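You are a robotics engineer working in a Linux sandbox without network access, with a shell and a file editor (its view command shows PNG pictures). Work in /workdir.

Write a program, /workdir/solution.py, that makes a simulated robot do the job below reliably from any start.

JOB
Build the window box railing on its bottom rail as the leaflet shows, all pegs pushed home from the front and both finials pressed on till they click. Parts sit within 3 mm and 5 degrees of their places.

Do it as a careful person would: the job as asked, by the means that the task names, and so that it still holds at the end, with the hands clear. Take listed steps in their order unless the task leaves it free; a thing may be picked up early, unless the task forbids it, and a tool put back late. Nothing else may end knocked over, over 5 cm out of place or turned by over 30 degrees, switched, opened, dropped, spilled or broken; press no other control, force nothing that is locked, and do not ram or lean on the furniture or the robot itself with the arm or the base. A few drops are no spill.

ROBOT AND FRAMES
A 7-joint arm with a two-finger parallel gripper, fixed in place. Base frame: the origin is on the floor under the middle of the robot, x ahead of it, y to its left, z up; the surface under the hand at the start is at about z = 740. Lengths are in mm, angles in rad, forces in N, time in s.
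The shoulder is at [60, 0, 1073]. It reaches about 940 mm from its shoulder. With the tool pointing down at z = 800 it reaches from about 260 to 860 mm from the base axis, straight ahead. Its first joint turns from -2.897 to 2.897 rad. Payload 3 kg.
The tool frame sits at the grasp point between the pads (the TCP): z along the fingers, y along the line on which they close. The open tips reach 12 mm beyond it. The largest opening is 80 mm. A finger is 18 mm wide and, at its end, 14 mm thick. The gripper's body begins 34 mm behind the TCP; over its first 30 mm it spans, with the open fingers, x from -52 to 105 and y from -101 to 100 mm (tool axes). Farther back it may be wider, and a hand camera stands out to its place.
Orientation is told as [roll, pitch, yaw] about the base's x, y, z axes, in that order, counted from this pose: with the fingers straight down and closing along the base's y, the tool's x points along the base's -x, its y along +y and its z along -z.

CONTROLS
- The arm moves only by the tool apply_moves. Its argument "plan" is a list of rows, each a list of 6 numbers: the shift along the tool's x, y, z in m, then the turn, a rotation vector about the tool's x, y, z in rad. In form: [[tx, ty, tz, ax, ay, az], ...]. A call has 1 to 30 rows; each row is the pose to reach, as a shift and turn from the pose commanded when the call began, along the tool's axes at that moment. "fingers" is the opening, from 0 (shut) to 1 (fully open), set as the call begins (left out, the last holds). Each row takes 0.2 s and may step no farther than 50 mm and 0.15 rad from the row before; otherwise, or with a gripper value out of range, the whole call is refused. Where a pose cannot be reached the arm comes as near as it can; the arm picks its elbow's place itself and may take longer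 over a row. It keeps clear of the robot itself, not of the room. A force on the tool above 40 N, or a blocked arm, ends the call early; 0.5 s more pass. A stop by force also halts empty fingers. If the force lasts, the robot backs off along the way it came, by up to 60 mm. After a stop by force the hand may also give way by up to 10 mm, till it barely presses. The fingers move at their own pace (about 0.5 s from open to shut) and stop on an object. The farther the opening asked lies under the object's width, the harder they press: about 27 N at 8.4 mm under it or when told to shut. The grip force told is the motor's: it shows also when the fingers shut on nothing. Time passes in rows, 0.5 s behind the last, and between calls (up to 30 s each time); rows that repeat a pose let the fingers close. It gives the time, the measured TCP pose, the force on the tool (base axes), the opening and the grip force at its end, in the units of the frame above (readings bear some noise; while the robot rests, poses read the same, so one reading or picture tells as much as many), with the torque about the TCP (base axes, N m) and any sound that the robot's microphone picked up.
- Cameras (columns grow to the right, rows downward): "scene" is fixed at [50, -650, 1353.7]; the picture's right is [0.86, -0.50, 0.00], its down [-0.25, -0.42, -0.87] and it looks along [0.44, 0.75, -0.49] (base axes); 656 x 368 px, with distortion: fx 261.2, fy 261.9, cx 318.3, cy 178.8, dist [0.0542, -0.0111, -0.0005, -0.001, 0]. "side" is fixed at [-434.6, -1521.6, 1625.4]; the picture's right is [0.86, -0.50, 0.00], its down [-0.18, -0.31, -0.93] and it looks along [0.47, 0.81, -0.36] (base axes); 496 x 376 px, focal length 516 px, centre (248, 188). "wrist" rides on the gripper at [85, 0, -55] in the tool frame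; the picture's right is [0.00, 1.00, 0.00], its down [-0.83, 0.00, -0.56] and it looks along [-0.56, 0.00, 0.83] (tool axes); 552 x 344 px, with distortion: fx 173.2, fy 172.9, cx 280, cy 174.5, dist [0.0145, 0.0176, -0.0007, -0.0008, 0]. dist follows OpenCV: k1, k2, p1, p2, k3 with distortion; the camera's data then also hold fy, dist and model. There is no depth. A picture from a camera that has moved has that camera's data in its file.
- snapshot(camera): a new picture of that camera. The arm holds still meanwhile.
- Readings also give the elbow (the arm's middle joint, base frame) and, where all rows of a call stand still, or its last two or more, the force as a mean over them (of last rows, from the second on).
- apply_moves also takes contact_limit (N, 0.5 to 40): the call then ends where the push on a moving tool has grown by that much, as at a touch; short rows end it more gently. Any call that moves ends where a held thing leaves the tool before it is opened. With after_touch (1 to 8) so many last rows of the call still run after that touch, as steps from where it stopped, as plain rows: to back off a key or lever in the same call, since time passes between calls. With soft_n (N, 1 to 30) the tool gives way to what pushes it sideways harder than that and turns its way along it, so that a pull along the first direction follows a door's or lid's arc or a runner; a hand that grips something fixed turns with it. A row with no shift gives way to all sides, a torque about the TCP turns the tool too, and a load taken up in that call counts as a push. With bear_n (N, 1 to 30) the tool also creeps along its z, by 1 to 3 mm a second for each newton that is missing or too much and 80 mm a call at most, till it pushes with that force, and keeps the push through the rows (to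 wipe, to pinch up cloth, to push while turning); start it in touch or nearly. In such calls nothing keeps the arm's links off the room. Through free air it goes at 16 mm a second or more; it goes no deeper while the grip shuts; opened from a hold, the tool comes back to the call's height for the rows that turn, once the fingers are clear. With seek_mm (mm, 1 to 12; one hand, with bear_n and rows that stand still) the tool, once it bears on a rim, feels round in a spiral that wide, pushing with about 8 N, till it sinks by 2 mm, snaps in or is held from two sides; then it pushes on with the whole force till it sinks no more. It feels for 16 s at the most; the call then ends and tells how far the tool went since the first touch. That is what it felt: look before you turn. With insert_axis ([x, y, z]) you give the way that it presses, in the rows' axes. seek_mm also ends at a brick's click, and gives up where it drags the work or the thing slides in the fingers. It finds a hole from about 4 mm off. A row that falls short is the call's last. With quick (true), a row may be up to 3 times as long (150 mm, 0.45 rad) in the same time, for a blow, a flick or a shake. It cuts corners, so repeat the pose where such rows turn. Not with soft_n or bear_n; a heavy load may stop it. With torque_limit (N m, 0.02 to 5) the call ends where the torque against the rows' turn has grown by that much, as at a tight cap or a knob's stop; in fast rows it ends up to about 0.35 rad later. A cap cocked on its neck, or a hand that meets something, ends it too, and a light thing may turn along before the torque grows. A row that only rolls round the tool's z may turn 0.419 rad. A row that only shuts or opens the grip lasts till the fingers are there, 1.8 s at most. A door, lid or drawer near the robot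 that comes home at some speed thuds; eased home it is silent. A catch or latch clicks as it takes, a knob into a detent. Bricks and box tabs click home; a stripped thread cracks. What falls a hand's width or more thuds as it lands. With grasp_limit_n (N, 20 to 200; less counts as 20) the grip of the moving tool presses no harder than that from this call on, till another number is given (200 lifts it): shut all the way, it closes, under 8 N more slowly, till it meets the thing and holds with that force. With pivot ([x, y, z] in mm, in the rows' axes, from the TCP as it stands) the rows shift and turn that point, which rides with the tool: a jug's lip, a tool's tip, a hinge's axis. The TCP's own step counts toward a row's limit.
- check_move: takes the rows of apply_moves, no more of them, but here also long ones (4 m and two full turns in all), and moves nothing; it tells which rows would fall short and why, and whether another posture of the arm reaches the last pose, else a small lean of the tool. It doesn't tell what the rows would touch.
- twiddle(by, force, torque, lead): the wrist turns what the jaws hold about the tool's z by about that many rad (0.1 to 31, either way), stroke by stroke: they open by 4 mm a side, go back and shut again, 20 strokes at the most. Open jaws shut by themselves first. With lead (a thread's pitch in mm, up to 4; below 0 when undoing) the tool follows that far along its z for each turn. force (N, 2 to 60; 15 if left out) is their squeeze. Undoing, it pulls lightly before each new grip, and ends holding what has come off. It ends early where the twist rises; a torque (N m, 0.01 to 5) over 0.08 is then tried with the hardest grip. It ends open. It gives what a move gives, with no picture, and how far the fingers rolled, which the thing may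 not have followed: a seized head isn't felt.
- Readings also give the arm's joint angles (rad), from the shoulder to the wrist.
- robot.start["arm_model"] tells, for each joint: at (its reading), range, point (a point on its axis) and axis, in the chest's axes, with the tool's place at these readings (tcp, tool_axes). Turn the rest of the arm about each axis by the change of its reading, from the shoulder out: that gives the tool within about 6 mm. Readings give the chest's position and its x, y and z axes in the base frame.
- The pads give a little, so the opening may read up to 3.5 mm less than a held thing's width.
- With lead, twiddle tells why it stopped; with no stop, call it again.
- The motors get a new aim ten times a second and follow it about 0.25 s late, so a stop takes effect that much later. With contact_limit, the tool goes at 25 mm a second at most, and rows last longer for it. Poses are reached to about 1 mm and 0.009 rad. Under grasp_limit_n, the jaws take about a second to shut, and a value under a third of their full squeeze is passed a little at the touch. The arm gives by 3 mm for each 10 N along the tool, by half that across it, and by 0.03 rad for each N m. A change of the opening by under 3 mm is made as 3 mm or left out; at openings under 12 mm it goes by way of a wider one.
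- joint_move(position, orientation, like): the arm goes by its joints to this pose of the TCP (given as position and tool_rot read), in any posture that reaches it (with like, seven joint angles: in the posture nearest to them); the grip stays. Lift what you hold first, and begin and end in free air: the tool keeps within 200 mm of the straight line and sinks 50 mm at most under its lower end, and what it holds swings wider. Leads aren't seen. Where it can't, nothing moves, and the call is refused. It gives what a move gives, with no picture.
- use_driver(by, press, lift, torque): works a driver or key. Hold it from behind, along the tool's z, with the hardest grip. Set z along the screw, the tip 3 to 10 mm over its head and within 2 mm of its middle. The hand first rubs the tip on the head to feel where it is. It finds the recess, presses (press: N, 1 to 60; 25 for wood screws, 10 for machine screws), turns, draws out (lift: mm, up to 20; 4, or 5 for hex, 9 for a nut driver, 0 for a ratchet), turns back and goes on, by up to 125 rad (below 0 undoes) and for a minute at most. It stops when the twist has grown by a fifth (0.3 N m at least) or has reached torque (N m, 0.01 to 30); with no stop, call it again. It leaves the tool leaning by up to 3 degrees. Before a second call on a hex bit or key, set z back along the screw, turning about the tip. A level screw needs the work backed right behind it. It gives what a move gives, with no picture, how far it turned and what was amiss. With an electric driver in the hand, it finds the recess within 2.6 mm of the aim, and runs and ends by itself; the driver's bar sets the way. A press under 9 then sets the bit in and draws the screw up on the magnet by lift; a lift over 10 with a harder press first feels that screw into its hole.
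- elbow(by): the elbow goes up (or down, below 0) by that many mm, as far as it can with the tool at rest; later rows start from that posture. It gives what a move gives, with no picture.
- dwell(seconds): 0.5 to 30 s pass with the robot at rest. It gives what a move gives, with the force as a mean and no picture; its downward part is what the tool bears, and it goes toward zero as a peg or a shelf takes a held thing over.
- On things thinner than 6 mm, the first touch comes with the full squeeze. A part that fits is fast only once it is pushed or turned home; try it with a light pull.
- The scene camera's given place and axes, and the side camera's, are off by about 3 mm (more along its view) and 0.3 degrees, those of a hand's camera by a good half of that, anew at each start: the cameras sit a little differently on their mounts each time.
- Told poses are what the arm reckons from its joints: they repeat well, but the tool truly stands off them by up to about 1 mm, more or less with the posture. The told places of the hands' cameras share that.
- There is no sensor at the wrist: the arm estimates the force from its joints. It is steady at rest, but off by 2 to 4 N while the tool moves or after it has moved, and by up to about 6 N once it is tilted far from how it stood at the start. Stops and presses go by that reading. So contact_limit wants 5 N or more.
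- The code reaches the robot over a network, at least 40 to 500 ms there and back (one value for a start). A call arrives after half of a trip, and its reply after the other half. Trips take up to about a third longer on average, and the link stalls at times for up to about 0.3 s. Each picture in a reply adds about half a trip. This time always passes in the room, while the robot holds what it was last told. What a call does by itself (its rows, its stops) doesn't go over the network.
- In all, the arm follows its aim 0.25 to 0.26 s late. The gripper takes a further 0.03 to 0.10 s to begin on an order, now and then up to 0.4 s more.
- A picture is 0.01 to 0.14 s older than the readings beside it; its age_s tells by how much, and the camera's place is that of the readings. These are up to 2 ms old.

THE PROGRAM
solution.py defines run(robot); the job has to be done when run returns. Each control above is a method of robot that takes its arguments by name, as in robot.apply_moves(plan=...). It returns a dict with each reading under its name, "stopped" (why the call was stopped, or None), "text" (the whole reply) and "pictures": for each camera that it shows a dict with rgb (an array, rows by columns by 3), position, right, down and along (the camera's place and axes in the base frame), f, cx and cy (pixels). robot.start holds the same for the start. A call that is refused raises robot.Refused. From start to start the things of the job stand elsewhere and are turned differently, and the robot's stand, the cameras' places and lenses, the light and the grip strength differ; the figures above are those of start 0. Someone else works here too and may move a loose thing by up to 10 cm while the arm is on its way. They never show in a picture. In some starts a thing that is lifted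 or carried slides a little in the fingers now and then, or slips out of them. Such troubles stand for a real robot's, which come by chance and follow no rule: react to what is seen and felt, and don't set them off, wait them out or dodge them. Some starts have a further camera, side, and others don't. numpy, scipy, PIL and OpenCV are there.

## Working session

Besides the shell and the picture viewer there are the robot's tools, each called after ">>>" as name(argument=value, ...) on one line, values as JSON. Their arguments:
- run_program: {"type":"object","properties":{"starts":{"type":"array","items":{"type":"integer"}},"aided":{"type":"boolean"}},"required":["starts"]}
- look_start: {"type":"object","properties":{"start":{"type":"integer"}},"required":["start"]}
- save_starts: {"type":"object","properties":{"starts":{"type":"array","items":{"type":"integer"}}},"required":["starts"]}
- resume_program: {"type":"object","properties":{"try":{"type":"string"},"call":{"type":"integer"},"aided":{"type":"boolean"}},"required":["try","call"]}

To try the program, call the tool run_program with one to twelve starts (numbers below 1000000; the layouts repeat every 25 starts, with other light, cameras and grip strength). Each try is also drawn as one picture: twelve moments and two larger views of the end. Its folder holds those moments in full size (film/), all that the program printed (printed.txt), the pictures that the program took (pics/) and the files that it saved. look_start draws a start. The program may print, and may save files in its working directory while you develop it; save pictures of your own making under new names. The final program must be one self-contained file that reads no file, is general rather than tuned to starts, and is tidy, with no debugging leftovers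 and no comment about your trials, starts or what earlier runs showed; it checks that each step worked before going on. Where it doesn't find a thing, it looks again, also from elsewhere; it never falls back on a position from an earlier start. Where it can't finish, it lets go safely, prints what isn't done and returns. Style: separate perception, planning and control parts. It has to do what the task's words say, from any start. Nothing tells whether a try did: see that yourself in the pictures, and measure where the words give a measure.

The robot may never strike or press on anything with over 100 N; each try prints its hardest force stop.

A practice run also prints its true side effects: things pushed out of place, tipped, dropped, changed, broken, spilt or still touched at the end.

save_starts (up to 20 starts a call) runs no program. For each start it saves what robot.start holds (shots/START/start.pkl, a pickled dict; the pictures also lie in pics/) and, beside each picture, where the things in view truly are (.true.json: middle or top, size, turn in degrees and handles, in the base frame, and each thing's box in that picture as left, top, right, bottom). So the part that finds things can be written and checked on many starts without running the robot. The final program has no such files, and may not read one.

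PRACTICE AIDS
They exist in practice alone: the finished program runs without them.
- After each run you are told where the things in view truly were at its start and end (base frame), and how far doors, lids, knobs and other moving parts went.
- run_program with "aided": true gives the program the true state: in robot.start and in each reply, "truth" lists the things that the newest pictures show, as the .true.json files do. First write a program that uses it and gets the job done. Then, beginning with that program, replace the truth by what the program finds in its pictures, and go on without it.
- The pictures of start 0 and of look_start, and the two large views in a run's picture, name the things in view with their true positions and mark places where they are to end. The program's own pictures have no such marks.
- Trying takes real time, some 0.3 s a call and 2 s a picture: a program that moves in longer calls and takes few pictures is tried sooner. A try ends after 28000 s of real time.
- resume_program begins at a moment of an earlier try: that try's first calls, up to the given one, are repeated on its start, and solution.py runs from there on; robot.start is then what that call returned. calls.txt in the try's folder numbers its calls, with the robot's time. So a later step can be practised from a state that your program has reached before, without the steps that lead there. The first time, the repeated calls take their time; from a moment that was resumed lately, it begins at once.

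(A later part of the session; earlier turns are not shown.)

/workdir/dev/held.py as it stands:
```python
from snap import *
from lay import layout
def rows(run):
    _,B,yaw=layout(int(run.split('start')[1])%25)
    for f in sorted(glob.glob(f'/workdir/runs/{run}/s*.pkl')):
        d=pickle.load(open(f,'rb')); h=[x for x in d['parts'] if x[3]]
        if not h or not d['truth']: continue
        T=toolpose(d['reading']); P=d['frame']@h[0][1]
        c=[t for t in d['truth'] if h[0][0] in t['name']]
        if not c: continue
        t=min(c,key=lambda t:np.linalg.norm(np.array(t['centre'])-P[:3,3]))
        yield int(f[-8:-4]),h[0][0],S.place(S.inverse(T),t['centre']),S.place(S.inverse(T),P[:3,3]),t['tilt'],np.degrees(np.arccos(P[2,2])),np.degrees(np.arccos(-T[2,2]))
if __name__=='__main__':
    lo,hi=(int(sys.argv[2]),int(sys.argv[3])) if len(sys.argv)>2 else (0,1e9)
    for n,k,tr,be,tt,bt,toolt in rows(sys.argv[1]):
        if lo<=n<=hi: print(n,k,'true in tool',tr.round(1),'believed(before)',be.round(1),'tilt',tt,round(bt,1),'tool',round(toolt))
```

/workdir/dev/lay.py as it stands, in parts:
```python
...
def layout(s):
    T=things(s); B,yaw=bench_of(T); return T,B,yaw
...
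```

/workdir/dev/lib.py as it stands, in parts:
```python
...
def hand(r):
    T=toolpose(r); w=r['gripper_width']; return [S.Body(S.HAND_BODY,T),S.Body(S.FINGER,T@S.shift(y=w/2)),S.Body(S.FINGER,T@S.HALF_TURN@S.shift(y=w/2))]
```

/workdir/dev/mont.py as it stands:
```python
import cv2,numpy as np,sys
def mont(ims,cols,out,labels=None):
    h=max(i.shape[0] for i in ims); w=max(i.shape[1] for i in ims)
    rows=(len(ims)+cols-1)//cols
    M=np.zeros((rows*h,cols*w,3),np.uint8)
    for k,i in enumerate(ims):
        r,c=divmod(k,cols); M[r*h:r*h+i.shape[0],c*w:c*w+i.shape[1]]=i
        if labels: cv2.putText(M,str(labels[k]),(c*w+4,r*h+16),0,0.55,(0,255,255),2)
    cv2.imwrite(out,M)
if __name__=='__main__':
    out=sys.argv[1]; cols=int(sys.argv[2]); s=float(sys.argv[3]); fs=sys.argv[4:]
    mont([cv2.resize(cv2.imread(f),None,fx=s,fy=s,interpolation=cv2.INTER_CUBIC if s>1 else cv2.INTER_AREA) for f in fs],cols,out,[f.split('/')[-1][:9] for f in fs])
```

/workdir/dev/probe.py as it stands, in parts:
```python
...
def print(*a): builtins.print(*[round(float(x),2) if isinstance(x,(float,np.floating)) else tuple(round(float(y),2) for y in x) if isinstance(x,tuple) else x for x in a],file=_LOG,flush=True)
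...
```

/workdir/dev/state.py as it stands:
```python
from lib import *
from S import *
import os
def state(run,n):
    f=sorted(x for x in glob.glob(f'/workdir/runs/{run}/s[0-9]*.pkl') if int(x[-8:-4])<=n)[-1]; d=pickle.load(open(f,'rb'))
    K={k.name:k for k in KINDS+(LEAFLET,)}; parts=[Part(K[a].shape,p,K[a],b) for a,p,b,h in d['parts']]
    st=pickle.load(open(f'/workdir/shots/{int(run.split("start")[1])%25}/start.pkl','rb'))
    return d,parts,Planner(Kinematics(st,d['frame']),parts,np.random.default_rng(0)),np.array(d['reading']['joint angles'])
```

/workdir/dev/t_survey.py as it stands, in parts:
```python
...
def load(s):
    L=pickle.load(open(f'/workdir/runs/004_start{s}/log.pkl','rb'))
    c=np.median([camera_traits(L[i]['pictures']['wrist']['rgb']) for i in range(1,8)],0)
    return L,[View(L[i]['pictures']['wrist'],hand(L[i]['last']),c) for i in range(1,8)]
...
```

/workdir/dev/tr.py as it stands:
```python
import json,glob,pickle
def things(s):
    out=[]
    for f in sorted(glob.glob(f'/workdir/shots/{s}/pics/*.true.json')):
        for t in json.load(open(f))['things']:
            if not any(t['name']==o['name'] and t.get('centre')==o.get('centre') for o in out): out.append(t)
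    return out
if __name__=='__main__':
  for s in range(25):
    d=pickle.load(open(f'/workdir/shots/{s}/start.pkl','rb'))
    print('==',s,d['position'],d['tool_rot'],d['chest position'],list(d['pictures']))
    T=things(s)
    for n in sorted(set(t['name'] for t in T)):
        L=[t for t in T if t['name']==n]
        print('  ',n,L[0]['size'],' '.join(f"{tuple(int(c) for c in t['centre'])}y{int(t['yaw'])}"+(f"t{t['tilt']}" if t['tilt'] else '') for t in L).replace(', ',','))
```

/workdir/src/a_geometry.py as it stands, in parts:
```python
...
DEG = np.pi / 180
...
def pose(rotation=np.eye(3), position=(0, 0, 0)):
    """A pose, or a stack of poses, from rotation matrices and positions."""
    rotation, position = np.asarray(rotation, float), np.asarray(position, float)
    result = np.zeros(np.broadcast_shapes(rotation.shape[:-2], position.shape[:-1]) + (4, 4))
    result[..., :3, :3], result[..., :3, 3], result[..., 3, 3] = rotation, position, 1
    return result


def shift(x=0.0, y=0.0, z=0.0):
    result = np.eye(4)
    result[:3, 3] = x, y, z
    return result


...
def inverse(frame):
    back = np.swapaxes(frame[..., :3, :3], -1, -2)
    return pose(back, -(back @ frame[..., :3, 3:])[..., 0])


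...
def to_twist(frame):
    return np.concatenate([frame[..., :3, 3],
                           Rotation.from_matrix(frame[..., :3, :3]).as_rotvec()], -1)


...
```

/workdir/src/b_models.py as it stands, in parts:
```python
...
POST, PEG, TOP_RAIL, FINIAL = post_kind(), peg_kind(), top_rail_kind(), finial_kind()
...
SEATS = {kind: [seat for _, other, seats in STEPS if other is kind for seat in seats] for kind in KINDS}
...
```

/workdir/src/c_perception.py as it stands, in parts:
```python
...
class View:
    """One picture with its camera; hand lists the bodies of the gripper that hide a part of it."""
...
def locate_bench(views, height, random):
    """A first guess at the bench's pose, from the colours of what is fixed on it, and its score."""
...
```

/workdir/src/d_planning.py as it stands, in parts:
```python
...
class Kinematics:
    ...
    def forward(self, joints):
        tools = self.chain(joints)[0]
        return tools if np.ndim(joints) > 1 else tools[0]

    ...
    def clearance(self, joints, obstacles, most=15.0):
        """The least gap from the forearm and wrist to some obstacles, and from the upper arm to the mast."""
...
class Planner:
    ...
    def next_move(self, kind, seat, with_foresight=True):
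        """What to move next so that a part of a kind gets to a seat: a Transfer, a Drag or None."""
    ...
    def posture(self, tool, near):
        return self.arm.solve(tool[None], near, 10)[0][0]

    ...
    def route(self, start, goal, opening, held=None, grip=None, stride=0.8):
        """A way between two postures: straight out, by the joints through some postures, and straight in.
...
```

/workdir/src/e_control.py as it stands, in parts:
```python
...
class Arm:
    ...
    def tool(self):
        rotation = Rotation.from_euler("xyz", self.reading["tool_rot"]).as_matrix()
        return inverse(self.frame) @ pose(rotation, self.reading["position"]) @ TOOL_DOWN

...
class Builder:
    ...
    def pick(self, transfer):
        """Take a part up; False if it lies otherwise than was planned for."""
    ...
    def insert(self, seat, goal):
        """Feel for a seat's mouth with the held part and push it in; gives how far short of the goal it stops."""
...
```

```bash
cd /workdir/dev && cat > t_bench.py <<'E'
import os; os.environ['OMP_NUM_THREADS']='1'
from lib import *
from S import *
from lay import layout
E=[]
for s in sorted(int(x) for x in os.listdir('/workdir/shots')):
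    d=pickle.load(open(f'/workdir/shots/{s}/start.pkl','rb')); T,B,yaw=layout(s)
    V=[View(d['pictures']['wrist'],hand(d)),View(d['pictures']['scene'])]
    P,sc=locate_bench(V,740,np.random.default_rng(1)); e=to_twist(inverse(B)@P); E.append((s,np.linalg.norm(e[:2]),abs(e[5])/DEG,sc))
E=np.array(E); print(np.percentile(E[:,1:],[0,50,90,100],axis=0)); print(E[np.argsort(-E[:,1])[:6]])
E
(python t_bench.py > /tmp/bench.txt 2>&1 &); cd ..; grep -n -B22 -A8 "passed its limit" runs/012_start17/log.txt | cut -c1-170 | grep -v UPDATE; grep -n -B12 "SETBACK a move was refused" runs/012_start17/log.txt | cut -c1-230
```

```text
140-  inserted 0.0 calls 2
141-  # 117 apply 219.3 {'plan': 1, 'fingers': 0.37} [-53.9 195.8  52.1] F [ 1. -1. -3.] w 29.7   
142-  # 118 apply 220.8 {'plan': 5} [-67.  171.1  93.5] F [ 1. -0. -3.] w 29.7   
143-  # 119 snap
144-  confirm peg True [-0.1 -0.4 -0.7  0.  -2.6  1.5] 0.95 0.93 699
145-  # 120 apply 222.1 {'plan': 1, 'fingers': 0.0} [-67.  171.3  93.4] F [ 1. -0. -3.] w 0.0   
146-  # 121 apply 223.6 {'plan': 3} [-117.   171.2  144.9] F [ 1. -0. -2.] w 0.0   
147-  # 122 joint 225.2 {} [-149.2  153.9  173. ] F [-0. -1. -2.] w 0.0 0.16  
148-  # 123 joint 226.4 {} [-128.1  158.8  176.5] F [-0. -1. -1.] w 0.0 0.02  
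149-  # 124 apply 228.4 {'plan': 6} [-95.8 189.1  65.9] F [ 0.  1. -3.] w 0.0   
150-  # 125 apply 229.4 {'plan': 2} [-89.4 194.8  47.2] F [-1. -1. -3.] w 0.0   
151-  # 126 apply 234.5 {'plan': 26, 'contact_limit': 18} [-57.2 195.3  48.4] F [-10.  -0.  -1.] w 0.0  stopped in row 22:  
152-  # 127 apply 237.3 {'plan': 10, 'contact_limit': 30} [-55.3 195.2  48.6] F [-18.  -1.   5.] w 0.0  stopped in row 10:  
153-  # 128 apply 238.9 {'plan': 5} [-83.3 195.1  48.4] F [ 1. -0. -2.] w 0.0   
154-  # 129 apply 240.4 {'plan': 4} [-99.7 178.4  93.3] F [ 1. -0. -2.] w 0.0   
155-  # 130 apply 241.4 {'plan': 1, 'fingers': 0.5} [-99.6 178.5  93.3] F [ 1. -1. -2.] w 40.0   
156-  # 131 snap
157-  confirm peg True [ 0.6  0.1 -0.2 -0.   2.6 -1.5] 1.00 0.86 531
158-  pressed (-0.64, 0.98, 0.0) True
159-move Transfer peg [-62, -353, 21] [-10, -200, 45] 1.98 t 241.4
160-  # 132 apply 253.9 {'plan': 1, 'fingers': 0.27} [-99.6 178.5  93.3] F [ 1. -0. -2.] w 22.0   
161-  # 133 apply 257.6 {'plan': 5} [-92.  177.8 214.5] F [-0.  1. -3.] w 22.0   
162:  # 134 joint 259.7 {} [ -4.1 177.1 201.2] F [-10.  -1.   4.] w 28.6 1.64 the force on the tool passed its limit at 41 N (the readings are from after the stop); the c
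163:SETBACK the arm was stopped: the force on the tool passed its limit at 41 N (the readings are from after the stop); the commanded pose is now the measured one # 134
164-  # 135 apply 261.4 {'plan': 3} [-53.6 178.7 249.8] F [ 1. -1. -4.] w 27.4   {'stops so far': '1, the hardest at 41 N'}
165-  # 136 joint 263.2 {} [-57.7 208.3 261.2] F [-0.  0. -3.] w 27.4 0.08  {'stops so far': '1, the hardest at 41 N'}
166-  # 137 joint 265.2 {} [-81.9 292.7 287.6] F [-2. -0. -4.] w 27.4 0.03  {'stops so far': '1, the hardest at 41 N'}
167-  # 138 joint 266.4 {} [-101.   310.1  306.8] F [-1.  1. -1.] w 27.4 0.01  {'stops so far': '1, the hardest at 41 N'}
168-  # 139 apply 267.2 {'plan': 1} [-100.9  310.1  306.8] F [-1.  1. -1.] w 27.4   {'stops so far': '1, the hardest at 41 N'}
169-  # 140 apply 268.8 {'plan': 1, 'fingers': 1.0} [-100.9  310.1  306.8] F [-1.  1. -1.] w 79.9   {'stops so far': '1, the hardest at 41 N'}
170-  # 141 snap
171-  # 142 joint 271.0 {} [-102.7  186.7  293.4] F [-1.  2. -1.] w 79.9 0.06  {'stops so far': '1, the hardest at 41 N'}
104-  # 88 apply 170.3 {'plan': 1} [  -1.  -199.2  160.2] F [1. 3. 2.] w 34.0   
105-  # 89 apply 174.6 {'plan': 17, 'contact_limit': 8.0} [  -1.6 -199.7  113.7] F [1. 1. 3.] w 34.0  stopped in row 17:  
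106-  # 90 apply 175.7 {'plan': 2, 'contact_limit': 8.0} [  -1.7 -199.7  113.7] F [-1.  2.  3.] w 34.0  stopped in row 2:  
107-  inserted 0.47 calls 3
108-  # 91 apply 176.7 {'plan': 1, 'fingers': 0.61} [  -1.6 -199.7  113.7] F [-1.  1.  2.] w 49.0   
109-  # 92 apply 178.3 {'plan': 5} [ -51.2 -199.6  114. ] F [0. 2. 3.] w 49.0   
110-  # 93 snap
111-  confirm post True [ 0.4 -0.7 -0.1 -0.1 -0.2 -0. ] 0.82 0.75 13969
112-move Transfer peg [-62, -389, 21] [-10, 200, 45] 2.09 t 178.3
113-  # 94 apply 186.8 {'plan': 1, 'fingers': 0.3} [ -50.9 -199.8  114. ] F [0. 2. 3.] w 23.9   
114-  # 95 joint 189.0 {} [ -67.6 -288.2  178.4] F [0. 4. 6.] w 23.9 0.01  
115-  # 96 joint_move REFUSED it found no way there; nothing moved FROM [0.621, 0.681, -1.229, 2.845, -2.269, 1.08, 0.827] TO [1.076, 0.241, -1.576, 2.861, -1.929, 1.483, 0.436]
116:SETBACK a move was refused: it found no way there; nothing moved # 96
```

```bash
cd /workdir && sed -n '130,138p' runs/012_start17/calls.txt | cut -c1-400; python - <<'E'
import glob,re,numpy as np
D=[]
for f in glob.glob('runs/01[02]*/log.txt'):
    for l in open(f):
        m=re.match(r'  # (\d+) joint ([\d.]+) .* w ([\d.]+) ([\d.]+) (.*)',l)
        if m: D.append((float(m.group(4)),f[5:16],int(m.group(1)),m.group(5)[:30]))
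D.sort(reverse=True); print(len(D),np.percentile([d[0] for d in D],[50,90,99])); print(D[:24])
E
```

```text
130 241.5 s snapshot
131 253.9 s apply_moves
132 257.6 s apply_moves
133 259.7 s joint_move
134 261.4 s apply_moves
135 263.2 s joint_move
136 265.2 s joint_move
137 266.4 s joint_move
138 267.2 s apply_moves
2439 [0.03 0.08 0.22]
[(1.64, '012_start17', 134, 'the force on the tool passed i'), (0.67, '012_start0/', 72, ' '), (0.65, '012_start23', 48, ' '), (0.53, '012_start20', 82, ' '), (0.51, '012_start24', 111, ' '), (0.51, '010_start19', 811, " {'stops so far': '1, the hard"), (0.51, '010_start14', 92, ' '), (0.5, '010_start19', 897, " {'stops so far': '1, the hard"), (0.5, '010_start18', 81, ' '), (0.49, '012_start21', 45, ' '), (0.44, '012_start23', 47, ' '), (0.42, '012_start19', 81, ' '), (0.37, '010_start19', 555, " {'stops so far': '1, the hard"), (0.32, '010_start18', 388, ' '), (0.32, '010_start18', 118, ' '), (0.31, '012_start17', 185, " {'stops so far': '1, the hard"), (0.29, '012_start8/', 142, ' '), (0.29, '012_start21', 452, " {'stops so far': '2, the hard"), (0.29, '012_start20', 407, ' '), (0.28, '010_start13', 391, ' '), (0.25, '010_start18', 80, ' '), (0.24, '012_start21', 229, " {'stops so far': '2, the hard"), (0.24, '012_start2/', 443, ' '), (0.23, '010_start19', 855, " {'stops so far': '1, the hard")]
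```

```bash
cd /workdir/dev && cat /tmp/bench.txt; cat > /tmp/a.py <<'E'
import sys; sys.path.insert(0,'/workdir/dev')
from state import *
for n in (93,119,131,141):
    d,parts,P,q=state('012_start17',n); print(n,q,P.arm.forward(q)[:3,3],P.arm.forward(q)[:3,2],P.arm.clearance(q,P.fixed,60.))
d,parts,P,q=state('012_start17',131); print(P.arm.points[0])
T=P.arm.forward(q); q2=P.posture(pose(T[:3,:3],(-92,177.8,214.5)),q); print(q2)
x=P.next_move(PEG,SEATS[PEG][1]); print(x.pick.joints,x.part.pose[:3,3])
for k in range(5):
    r=P.route(q,P.posture(x.pick.tool@shift(z=-50),x.pick.joints),22.); print(np.c_[r,P.arm.forward(r)[:,:3,3],P.arm.clearance(r,P.fixed,60.)])
E
python /tmp/a.py; sed -n '/ # 9[4-9] /p;/ # 10[0-9] /p;/ # 11[0-6] /p' ../runs/012_start17/log.txt | cut -c1-110
```

```text
93 [ 0.7   1.21 -0.88  2.84 -2.47  1.41  1.03] [ -51.54 -199.6   113.84] [ 1. -0.  0.] [17.01]
119 [-0.55  0.39  0.5   2.29  2.1   0.05  1.77] [-67.07 171.02  93.43] [ 0.26  0.48 -0.84] [60.]
131 [ 0.17  0.36 -0.09  2.3   2.25 -0.02  0.64] [-99.7  178.55  93.27] [ 0.33  0.32 -0.89] [60.]
141 [ 0.14  0.27 -0.13  1.75  0.28  1.37  0.7 ] [-100.7   310.22  306.27] [-0.33  0.   -0.95] [60.]
[-473.15 -142.12  332.41]
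[-0.96  0.28  1.04  2.16  2.5  -0.42  0.2 ]
[-1.23  0.4  -0.01  2.48  1.56  0.31 -1.94] [ -62.42 -353.22   20.78]
[[  -0.8     0.28    0.91    2.24    2.33   -0.33    0.41  -99.7   178.55  181.27   60.  ]
 [  -0.43    0.03    0.15    2.11    1.95   -0.21   -0.2    99.2    42.18  369.48   60.  ]
 [  -0.68   -0.05   -0.13    2.39    1.3     0.56   -0.8    82.24 -122.14  287.37   60.  ]
 [  -1.22   -0.25   -0.17    2.71    0.59    0.55   -1.05 -106.93 -362.07  223.72   45.61]]
[[  -0.91    0.25    0.98    2.17    2.57   -0.4     0.14  -99.7   178.55  213.27   60.  ]
 [  -0.47   -0.1     0.34    2.32    2.25   -0.12   -0.53   -7.03  101.54  312.32   60.  ]
 [  -0.85   -0.05   -0.12    2.46    1.66   -0.06   -0.54   12.75 -335.4   264.08   60.  ]
 [  -1.2    -0.07   -0.14    2.7     0.87    0.42   -1.31 -106.93 -362.07  159.72   47.63]]
[[  -0.46    0.09    0.58    2.64    1.11   -0.11    1.77 -111.85  166.57  163.22   59.58]
 [  -0.5    -0.22    0.19    2.76    0.56    0.14    1.27  -50.17   36.84  234.81   34.1 ]
 [  -0.69   -0.33   -0.07    2.77    0.09    0.55    0.81  -67.02 -122.08  227.52   33.94]
 [  -0.91   -0.37   -0.01    2.74    0.07    0.69    0.27  -83.82 -190.44  238.85   38.66]
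 [  -1.06   -0.44   -0.03    2.86    0.6     0.47   -0.41  -95.48 -249.06  242.18   11.12]
 [  -1.22   -0.25   -0.17    2.71    0.59    0.55   -1.05 -106.93 -362.07  223.72   45.61]]
[[  -0.45    0.09    0.59    2.61    1.36   -0.12    1.54 -118.24  160.27  160.4    60.  ]
 [  -0.53   -0.27    0.1     2.82    0.7     0.16    0.91  -55.42  -25.81  226.68   20.89]
 [  -0.85   -0.41    0.03    2.82    0.59    0.39    0.14  -55.6  -161.56  254.97   20.68]
 [  -1.06   -0.32   -0.13    2.68    0.52    0.55   -0.47  -57.85 -298.49  265.74   51.31]
 [  -1.22   -0.25   -0.17    2.71    0.59    0.55   -1.05 -106.93 -362.07  223.72   45.61]]
[[  -0.91    0.25    0.98    2.17    2.57   -0.4     0.14  -99.7   178.55  213.27   60.  ]
 [  -0.63   -0.32    0.21    2.58    1.88    0.03   -0.39   -0.83  -48.83  327.56   60.  ]
 [  -0.84   -0.21    0.37    2.49    1.5    -0.14   -0.79   48.76  -99.95  350.16   60.  ]
 [  -1.22   -0.16   -0.14    2.71    0.72    0.48   -1.17 -106.93 -362.07  191.72   45.01]]
  # 94 apply 186.8 {'plan': 1, 'fingers': 0.3} [ -50.9 -199.8  114. ] F [0. 2. 3.] w 23.9   
  # 95 joint 189.0 {} [ -67.6 -288.2  178.4] F [0. 4. 6.] w 23.9 0.01  
  # 96 joint_move REFUSED it found no way there; nothing moved FROM [0.621, 0.681, -1.229, 2.845, -2.269, 1.08
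  # 97 joint 190.4 {} [ -86.7 -317.1  190.3] F [3. 4. 9.] w 23.9 0.02  
  # 98 joint 192.1 {} [-118.4 -348.6  216.9] F [-2.  5.  7.] w 23.9 0.03  
  # 99 joint 193.9 {} [-185.3 -413.8  221.3] F [-1.  4.  2.] w 23.9 0.07  
  # 100 joint 195.8 {} [-199.1 -405.1  254.1] F [-1. -0. -3.] w 23.9 0.0  
  # 101 joint 197.4 {} [-134.2 -450.7  232. ] F [-0.  1. -2.] w 23.9 0.05  
  # 102 apply 200.4 {'plan': 8} [ -99.  -408.6   73. ] F [ 0. -1. -1.] w 23.9   
  # 103 snap
  # 104 apply 201.6 {'plan': 2} [ -91.7 -399.6   51.8] F [-1. -0. -4.] w 23.9   
  # 105 apply 203.9 {'plan': 9, 'contact_limit': 8.0} [ -84.6 -391.5   28.2] F [ 0. -1. -4.] w 23.9   
  # 106 apply 204.9 {'plan': 1, 'fingers': 0.0} [ -84.5 -391.4   28.2] F [ 0. -1. -4.] w 14.7   
  # 107 apply 206.7 {'plan': 6} [ -85.1 -391.4   68.1] F [-1. -0. -3.] w 14.7   
  # 108 snap
  # 109 joint 208.6 {} [-138.  -267.3  104.9] F [-0. -0. -4.] w 14.7 0.03  
  # 110 joint 210.3 {} [-116.7 -107.3  101.1] F [ 1.  0. -3.] w 14.7 0.01  
  # 111 joint 211.9 {} [-96.2 169.3 117.3] F [ 0. -1. -4.] w 14.7 0.03  
  # 112 apply 212.9 {'plan': 2} [-87.3 184.6  79.6] F [-1. -1. -2.] w 14.7   
  # 113 apply 214.9 {'plan': 7, 'contact_limit': 12.0} [-80.5 195.8  52.1] F [ 1.  1. -3.] w 14.7   
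  # 114 snap
  # 115 apply 215.9 {'plan': 1} [-80.8 195.9  52. ] F [ 0.  0. -4.] w 14.7   
  # 116 apply 218.2 {'plan': 9, 'contact_limit': 8.0} [-53.9 195.8  52.1] F [ 1. -0. -3.] w 14.7   
```

```bash
cd /workdir && cat /tmp/bench.txt; awk '/^move Transfer fir board \[-150, 370/{f=1} f{print} /SETBACK the fir board does not/{exit}' runs/012_start19/log.txt | cut -c1-125 | sed 's/stopped in row//; s/contact_limit/cl/' | head -48; grep -A14 "does not go in" runs/012_start19/log.txt | cut -c1-125
```

```text
move Transfer fir board [-150, 370, 84] [0, 0, 118] 0.44 t 507.2
  # 282 apply 509.2 {'plan': 1, 'fingers': 0.3} [ -0.4 -92.9 234.1] F [-1. -1.  1.] w 25.0   
  # 283 joint 511.5 {} [-53.5  51.3 228.2] F [ 0. -1.  1.] w 25.0 0.12  
  # 284 joint 513.3 {} [-150.2  370.3  224.2] F [-0. -1.  0.] w 25.0 0.06  
  # 285 apply 515.2 {'plan': 2} [-150.7  371.   200.8] F [-1. -1.  0.] w 25.0   
  # 286 snap
  confirm fir board True [ 0.8  0.1 -0.2  0.6  0.1 -0.6] 1.00 0.87 1302
  # 287 apply 516.9 {'plan': 3} [-149.1  370.   176. ] F [-0. -0.  1.] w 25.0   
  # 288 apply 519.4 {'plan': 9, 'cl': 8.0} [-149.6  370.   150.5] F [-0. -1.  1.] w 25.0   
  # 289 apply 520.5 {'plan': 1, 'fingers': 0.0} [-149.7  370.   150.6] F [-0. -1.  2.] w 10.1   
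  # 290 apply 522.3 {'plan': 5} [-149.4  369.4  184.1] F [-0. -0.  0.] w 8.9   
  # 291 snap
  grip [ 0.  0.  0.  0. -0. -0.] 0.18 0.47 2492
  # 292 apply 523.9 {'plan': 1} [-165.2  369.3  201.5] F [-0. -1. -0.] w 8.9   
  # 293 joint 526.1 {} [-123.5  218.7  218.9] F [-1.  0.  1.] w 8.9 0.02  
  # 294 joint 527.6 {} [-51.1   0.6 271.7] F [-1. -0.  1.] w 8.9 0.03  
  # 295 apply 529.5 {'plan': 2} [-21.2   1.  242.2] F [-0.  1. -0.] w 8.9   
  # 296 apply 531.6 {'plan': 7, 'cl': 12.0} [  0.6   0.3 224.6] F [-1. -2.  8.] w 8.9   
  # 297 snap
  grip [0. 0. 0. 0. 0. 0.] 0.09 0.41 1919
  # 298 apply 532.9 {'plan': 1} [  0.6   0.3 224.6] F [-1. -2.  8.] w 8.9   
  # 299 apply 533.9 {'plan': 1} [  1.   -0.2 224.3] F [-0. -2. 11.] w 8.9   
  # 300 apply 535.2 {'plan': 15, 'cl': 8.0} [  0.7   0.6 223.9] F [-0. -2.  1.] w 8.9   3:  
  # 301 apply 536.6 {'plan': 17, 'cl': 8.0} [ -0.3   0.5 223.9] F [ 0. -1.  1.] w 8.9   3:  
  # 302 apply 537.5 {'plan': 1} [ -0.5   0.4 229.4] F [-0. -1.  0.] w 8.9   
  # 303 apply 538.4 {'plan': 1} [ -1.2  -1.2 229.5] F [ 0. -0.  2.] w 8.9   
  # 304 apply 539.4 {'plan': 1} [ -0.7  -1.8 229.5] F [-1. -0.  1.] w 8.9   
  # 305 apply 541.0 {'plan': 16, 'cl': 8.0} [ -0.   -2.  223.7] F [-1. -1.  1.] w 8.9   5:  
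  # 306 apply 542.4 {'plan': 14, 'cl': 8.0} [  0.5  -2.2 223.7] F [ 0. -1.  2.] w 8.9   3:  
  # 307 apply 543.3 {'plan': 1} [  0.1  -1.9 229.4] F [-1. -1.  0.] w 8.9   
  # 308 apply 544.2 {'plan': 1} [ -1.5   2.3 229.3] F [ 1. -0.  1.] w 8.9   
  # 309 apply 545.2 {'plan': 1} [ -0.3   1.4 229.5] F [ 0. -1.  1.] w 8.9   
  # 310 apply 546.9 {'plan': 16, 'cl': 8.0} [  0.5   1.2 223.5] F [-1. -1.  3.] w 8.9   5:  
  # 311 apply 548.2 {'plan': 14, 'cl': 8.0} [  0.2   1.5 223.4] F [-1. -0.  1.] w 8.9   3:  
  # 312 apply 549.1 {'plan': 1} [  0.    1.4 229.4] F [-0. -0.  0.] w 8.9   
  # 313 apply 550.1 {'plan': 1} [ -3.3  -0.  229.5] F [ 0. -0.  1.] w 8.9   
  # 314 apply 551.0 {'plan': 1} [ -1.6   0.5 229.2] F [-0. -0.  0.] w 8.9   
  # 315 apply 552.7 {'plan': 16, 'cl': 8.0} [ -1.7   0.4 223.3] F [-0.  0.  1.] w 8.9   5:  
  # 316 apply 554.1 {'plan': 14, 'cl': 8.0} [ -1.    0.2 223.3] F [-0. -1.  2.] w 8.9   3:  
  # 317 apply 555.0 {'plan': 1} [ -1.6   0.5 228.8] F [-1. -0.  1.] w 8.9   
  # 318 apply 556.0 {'plan': 1} [  0.7   0.  228.7] F [-0. -0.  1.] w 8.9   
  # 319 apply 556.9 {'plan': 1} [  0.7   0.3 229.6] F [-0. -0.  0.] w 8.9   
  # 320 apply 558.6 {'plan': 16, 'cl': 8.0} [  1.1   0.2 223.2] F [0. 0. 1.] w 8.9   5:  
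  # 321 apply 559.9 {'plan': 14, 'cl': 8.0} [  1.5   0.1 223.1] F [-1. -1.  1.] w 8.9   3:  
  # 322 apply 560.8 {'plan': 1} [  1.4  -0.3 228.7] F [-1. -1.  0.] w 8.9   
  # 323 apply 561.8 {'plan': 1} [ -1.   -3.5 229.3] F [-1.  0.  1.] w 8.9   
  # 324 apply 563.5 {'plan': 16, 'cl': 8.0} [ -1.2  -3.7 222.8] F [-0. -0.  2.] w 8.9   5:  
  # 325 apply 564.8 {'plan': 14, 'cl': 8.0} [ -1.   -3.7 222.8] F [-0. -1.  2.] w 8.9   3:  
SETBACK the fir board does not go in # 361
  # 362 apply 607.8 {'plan': 1, 'fingers': 0.0} [  0.2   5.9 227.5] F [-1. -1.  1.] w 8.9   
  # 363 apply 610.3 {'plan': 3} [-51.8   4.9 278.2] F [-1.  0.  1.] w 8.9   
  # 364 joint 612.3 {} [-83.4 -10.1 265.3] F [1. 1. 1.] w 8.9 0.05  
  # 365 joint 614.2 {} [-114.6  -29.3  208.9] F [ 1. -0.  1.] w 8.9 0.1  
  # 366 joint 616.2 {} [-73.2 -55.  204.4] F [-0. -1.  1.] w 8.9 0.14  
  # 367 apply 617.9 {'plan': 5, 'contact_limit': 12.0} [-73.8 -55.7 180.4] F [-0. -1.  1.] w 8.9   
  # 368 apply 620.6 {'plan': 21, 'contact_limit': 8.0} [-73.2 -55.1 160. ] F [ 1. -1.  2.] w 8.9  stopped in row 10:  
  # 369 apply 621.9 {'plan': 14, 'contact_limit': 8.0} [-73.5 -54.8 159.9] F [ 1. -0.  2.] w 8.9  stopped in row 3:  
  # 370 apply 623.0 {'plan': 1, 'fingers': 0.31} [-73.5 -54.8 159.8] F [ 1. -0.  1.] w 24.7   
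  # 371 apply 624.7 {'plan': 5} [-74.1 -54.9 210.5] F [ 1. -1.  1.] w 24.7   
  # 372 snap
  confirm fir board True [-1.9 -1.5  0.4  0.3  0.6 -4. ] 0.84 0.70 1098
move Transfer fir board [-30, 300, 84] [0, 0, 118] 0.53 t 624.7
  # 373 apply 627.1 {'plan': 1, 'fingers': 0.3} [-74.  -54.8 210.3] F [ 1. -1.  1.] w 24.7   
```

```bash
cd /workdir && cat /tmp/bench.txt; cat dev/slides.py; for r in runs/012_start*/ runs/010_start*/; do grep -B7 "has slipped" $r/log.txt | grep -v "snap\|confirm\|UPDATE" | cut -c1-135 | sed "s/stopped in row//; s/contact_limit/cl/; s/{'stops.*//" | tail -n +1 | grep -B3 SETBACK | sed "s|^|${r:5:11} |"; done
```

```text
from held import *
import re
for run in sys.argv[1:]:
    L={int(m.group(1)):l for l in open(f'/workdir/runs/{run}/log.txt') if (m:=re.match(r'  # (\d+)',l))}
    prev=None; cnt=0
    for r in rows(run):
        cnt+=1
        if prev and prev[1]==r[1]:
            mid=[L.get(k,'') for k in range(prev[0],r[0])]
            if not any('fingers' in l for l in mid) and not any('stopped' in l or 'contact' in l for l in mid) and np.linalg.norm(r[2]-prev[2])>1.6:
                print(run,prev[0],r[0],r[1],prev[2].round(1),r[2].round(1),'tilt',prev[4],r[4],'tool',round(prev[6]),round(r[6]))
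        if (not prev or any('fingers' in L.get(k,'') for k in range(prev[0],r[0]))) and np.linalg.norm(r[2]-r[3])>2.2:
            print(run,'first',r[0],r[1],r[3].round(1),r[2].round(1),'tilt',r[4],round(r[5]))
        prev=r
    print(run,cnt,'held pictures', sum('left the tool' in l for l in L.values()),'slips')
012_start17   # 331 apply 532.5 {'plan': 5} [-149.4  370.2  183.7] F [-1.  1. -2.] w 9.9   
012_start17   grip [ 0.  0.  0.  0.  0. -0.] 0.83 0.51 2741
012_start17   # 333 apply 534.0 {'plan': 1} [-166.6  370.5  200.3] F [-2.  2.  0.] w 0.0   1: the held thing left the tool; the comma
012_start17 SETBACK the part has slipped out # 333
012_start2/   # 103 apply 187.0 {'plan': 9, 'cl': 8.0} [  65.  -186.5   16.3] F [-1.  0.  3.] w 35.6   
012_start2/   # 104 apply 188.0 {'plan': 1, 'fingers': 0.0} [  65.  -186.5   16.4] F [-1.  0.  3.] w 21.6   
012_start2/   # 105 apply 189.6 {'plan': 5} [  65.6 -185.8   57. ] F [-0.  2.  2.] w 15.1   
012_start2/ SETBACK the peg has slipped # 105
012_start21   # 215 apply 371.1 {'plan': 9, 'cl': 8.0} [-29.9 369.8 149.7] F [-1.  1.  0.] w 25.0   
012_start21   # 216 apply 372.1 {'plan': 1, 'fingers': 0.0} [-29.8 369.9 149.8] F [-0.  0.  0.] w 10.0   
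012_start21   # 217 apply 373.5 {'plan': 5} [-29.3 369.9 183.5] F [-0.  0. -2.] w 0.0   5: the held thing left the tool; the commande
012_start21 SETBACK the part has slipped out # 217
012_start4/   # 41 apply 92.1 {'plan': 6} [ 168.4 -330.7   61.6] F [-1.  0. -3.] w 34.0   
012_start4/   grip [-0. -0. -0.  0. -0. -0.] 0.87 0.35 24486
012_start4/   # 43 apply 94.5 {'plan': 3} [ 117.5 -331.6  112. ] F [ 0. -1. -0.] w 0.0   3: the held thing left the tool; the command
012_start4/ SETBACK the part has slipped out # 43
012_start8/   # 89 apply 169.4 {'plan': 6} [ -85.4 -177.4   67.5] F [ 0.  1. -1.] w 34.0   
012_start8/   grip [-0. -0.  0.  0. -0.  0.] 0.97 0.42 10977
012_start8/   # 91 apply 173.9 {'plan': 3} [ -85.6 -177.3  155.5] F [-0.  0. -0.] w 0.0   3: the held thing left the tool; the comman
012_start8/ SETBACK the part has slipped out # 91
012_start8/ --
012_start8/   # 558 apply 920.3 {'plan': 9, 'cl': 8.0} [-239.  -369.8   30.9] F [ 0. -0.  2.] w 47.9   
012_start8/   # 559 apply 921.8 {'plan': 1, 'fingers': 0.0} [-239.  -369.8   30.9] F [ 0. -0.  2.] w 31.6   
012_start8/   # 560 apply 923.4 {'plan': 6} [-238.9 -369.7   65.3] F [ 2. -0. -1.] w 0.0   6: the held thing left the tool; the comma
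012_start8/ SETBACK the part has slipped out # 560
010_start12   # 279 apply 421.9 {'plan': 9, 'cl': 8.0} [-29.6 369.5 149.4] F [ 1.  1. -0.] w 25.1   
010_start12   # 280 apply 422.9 {'plan': 1, 'fingers': 0.0} [-29.6 369.5 149.3] F [ 1.  1. -0.] w 9.9   
010_start12   # 281 apply 424.3 {'plan': 5} [-29.4 369.5 183.5] F [-0.  1.  1.] w 0.0   5: the held thing left the tool; the commande
010_start12 SETBACK the part has slipped out # 281
010_start13   # 261 apply 435.1 {'plan': 9, 'cl': 8.0} [-149.2  370.5  149.2] F [ 0. -2.  1.] w 25.0   
010_start13   # 262 apply 436.1 {'plan': 1, 'fingers': 0.0} [-149.1  370.7  150.1] F [ 0. -2.  1.] w 10.0   
010_start13   # 263 apply 437.7 {'plan': 5} [-149.3  370.4  183.7] F [ 0. -2.  1.] w 0.0   5: the held thing left the tool; the comma
010_start13 SETBACK the part has slipped out # 263
```

```bash
cd /workdir; cat /tmp/bench.txt | tail -30; ps aux | grep python | head; wc -l src/*
```

```text
agent     6094  0.0  0.0   4320  2680 ?        S    22:43   0:00 grep python
   319 src/a_geometry.py
   375 src/b_models.py
   592 src/c_perception.py
   552 src/d_planning.py
   498 src/e_control.py
  2336 total
```

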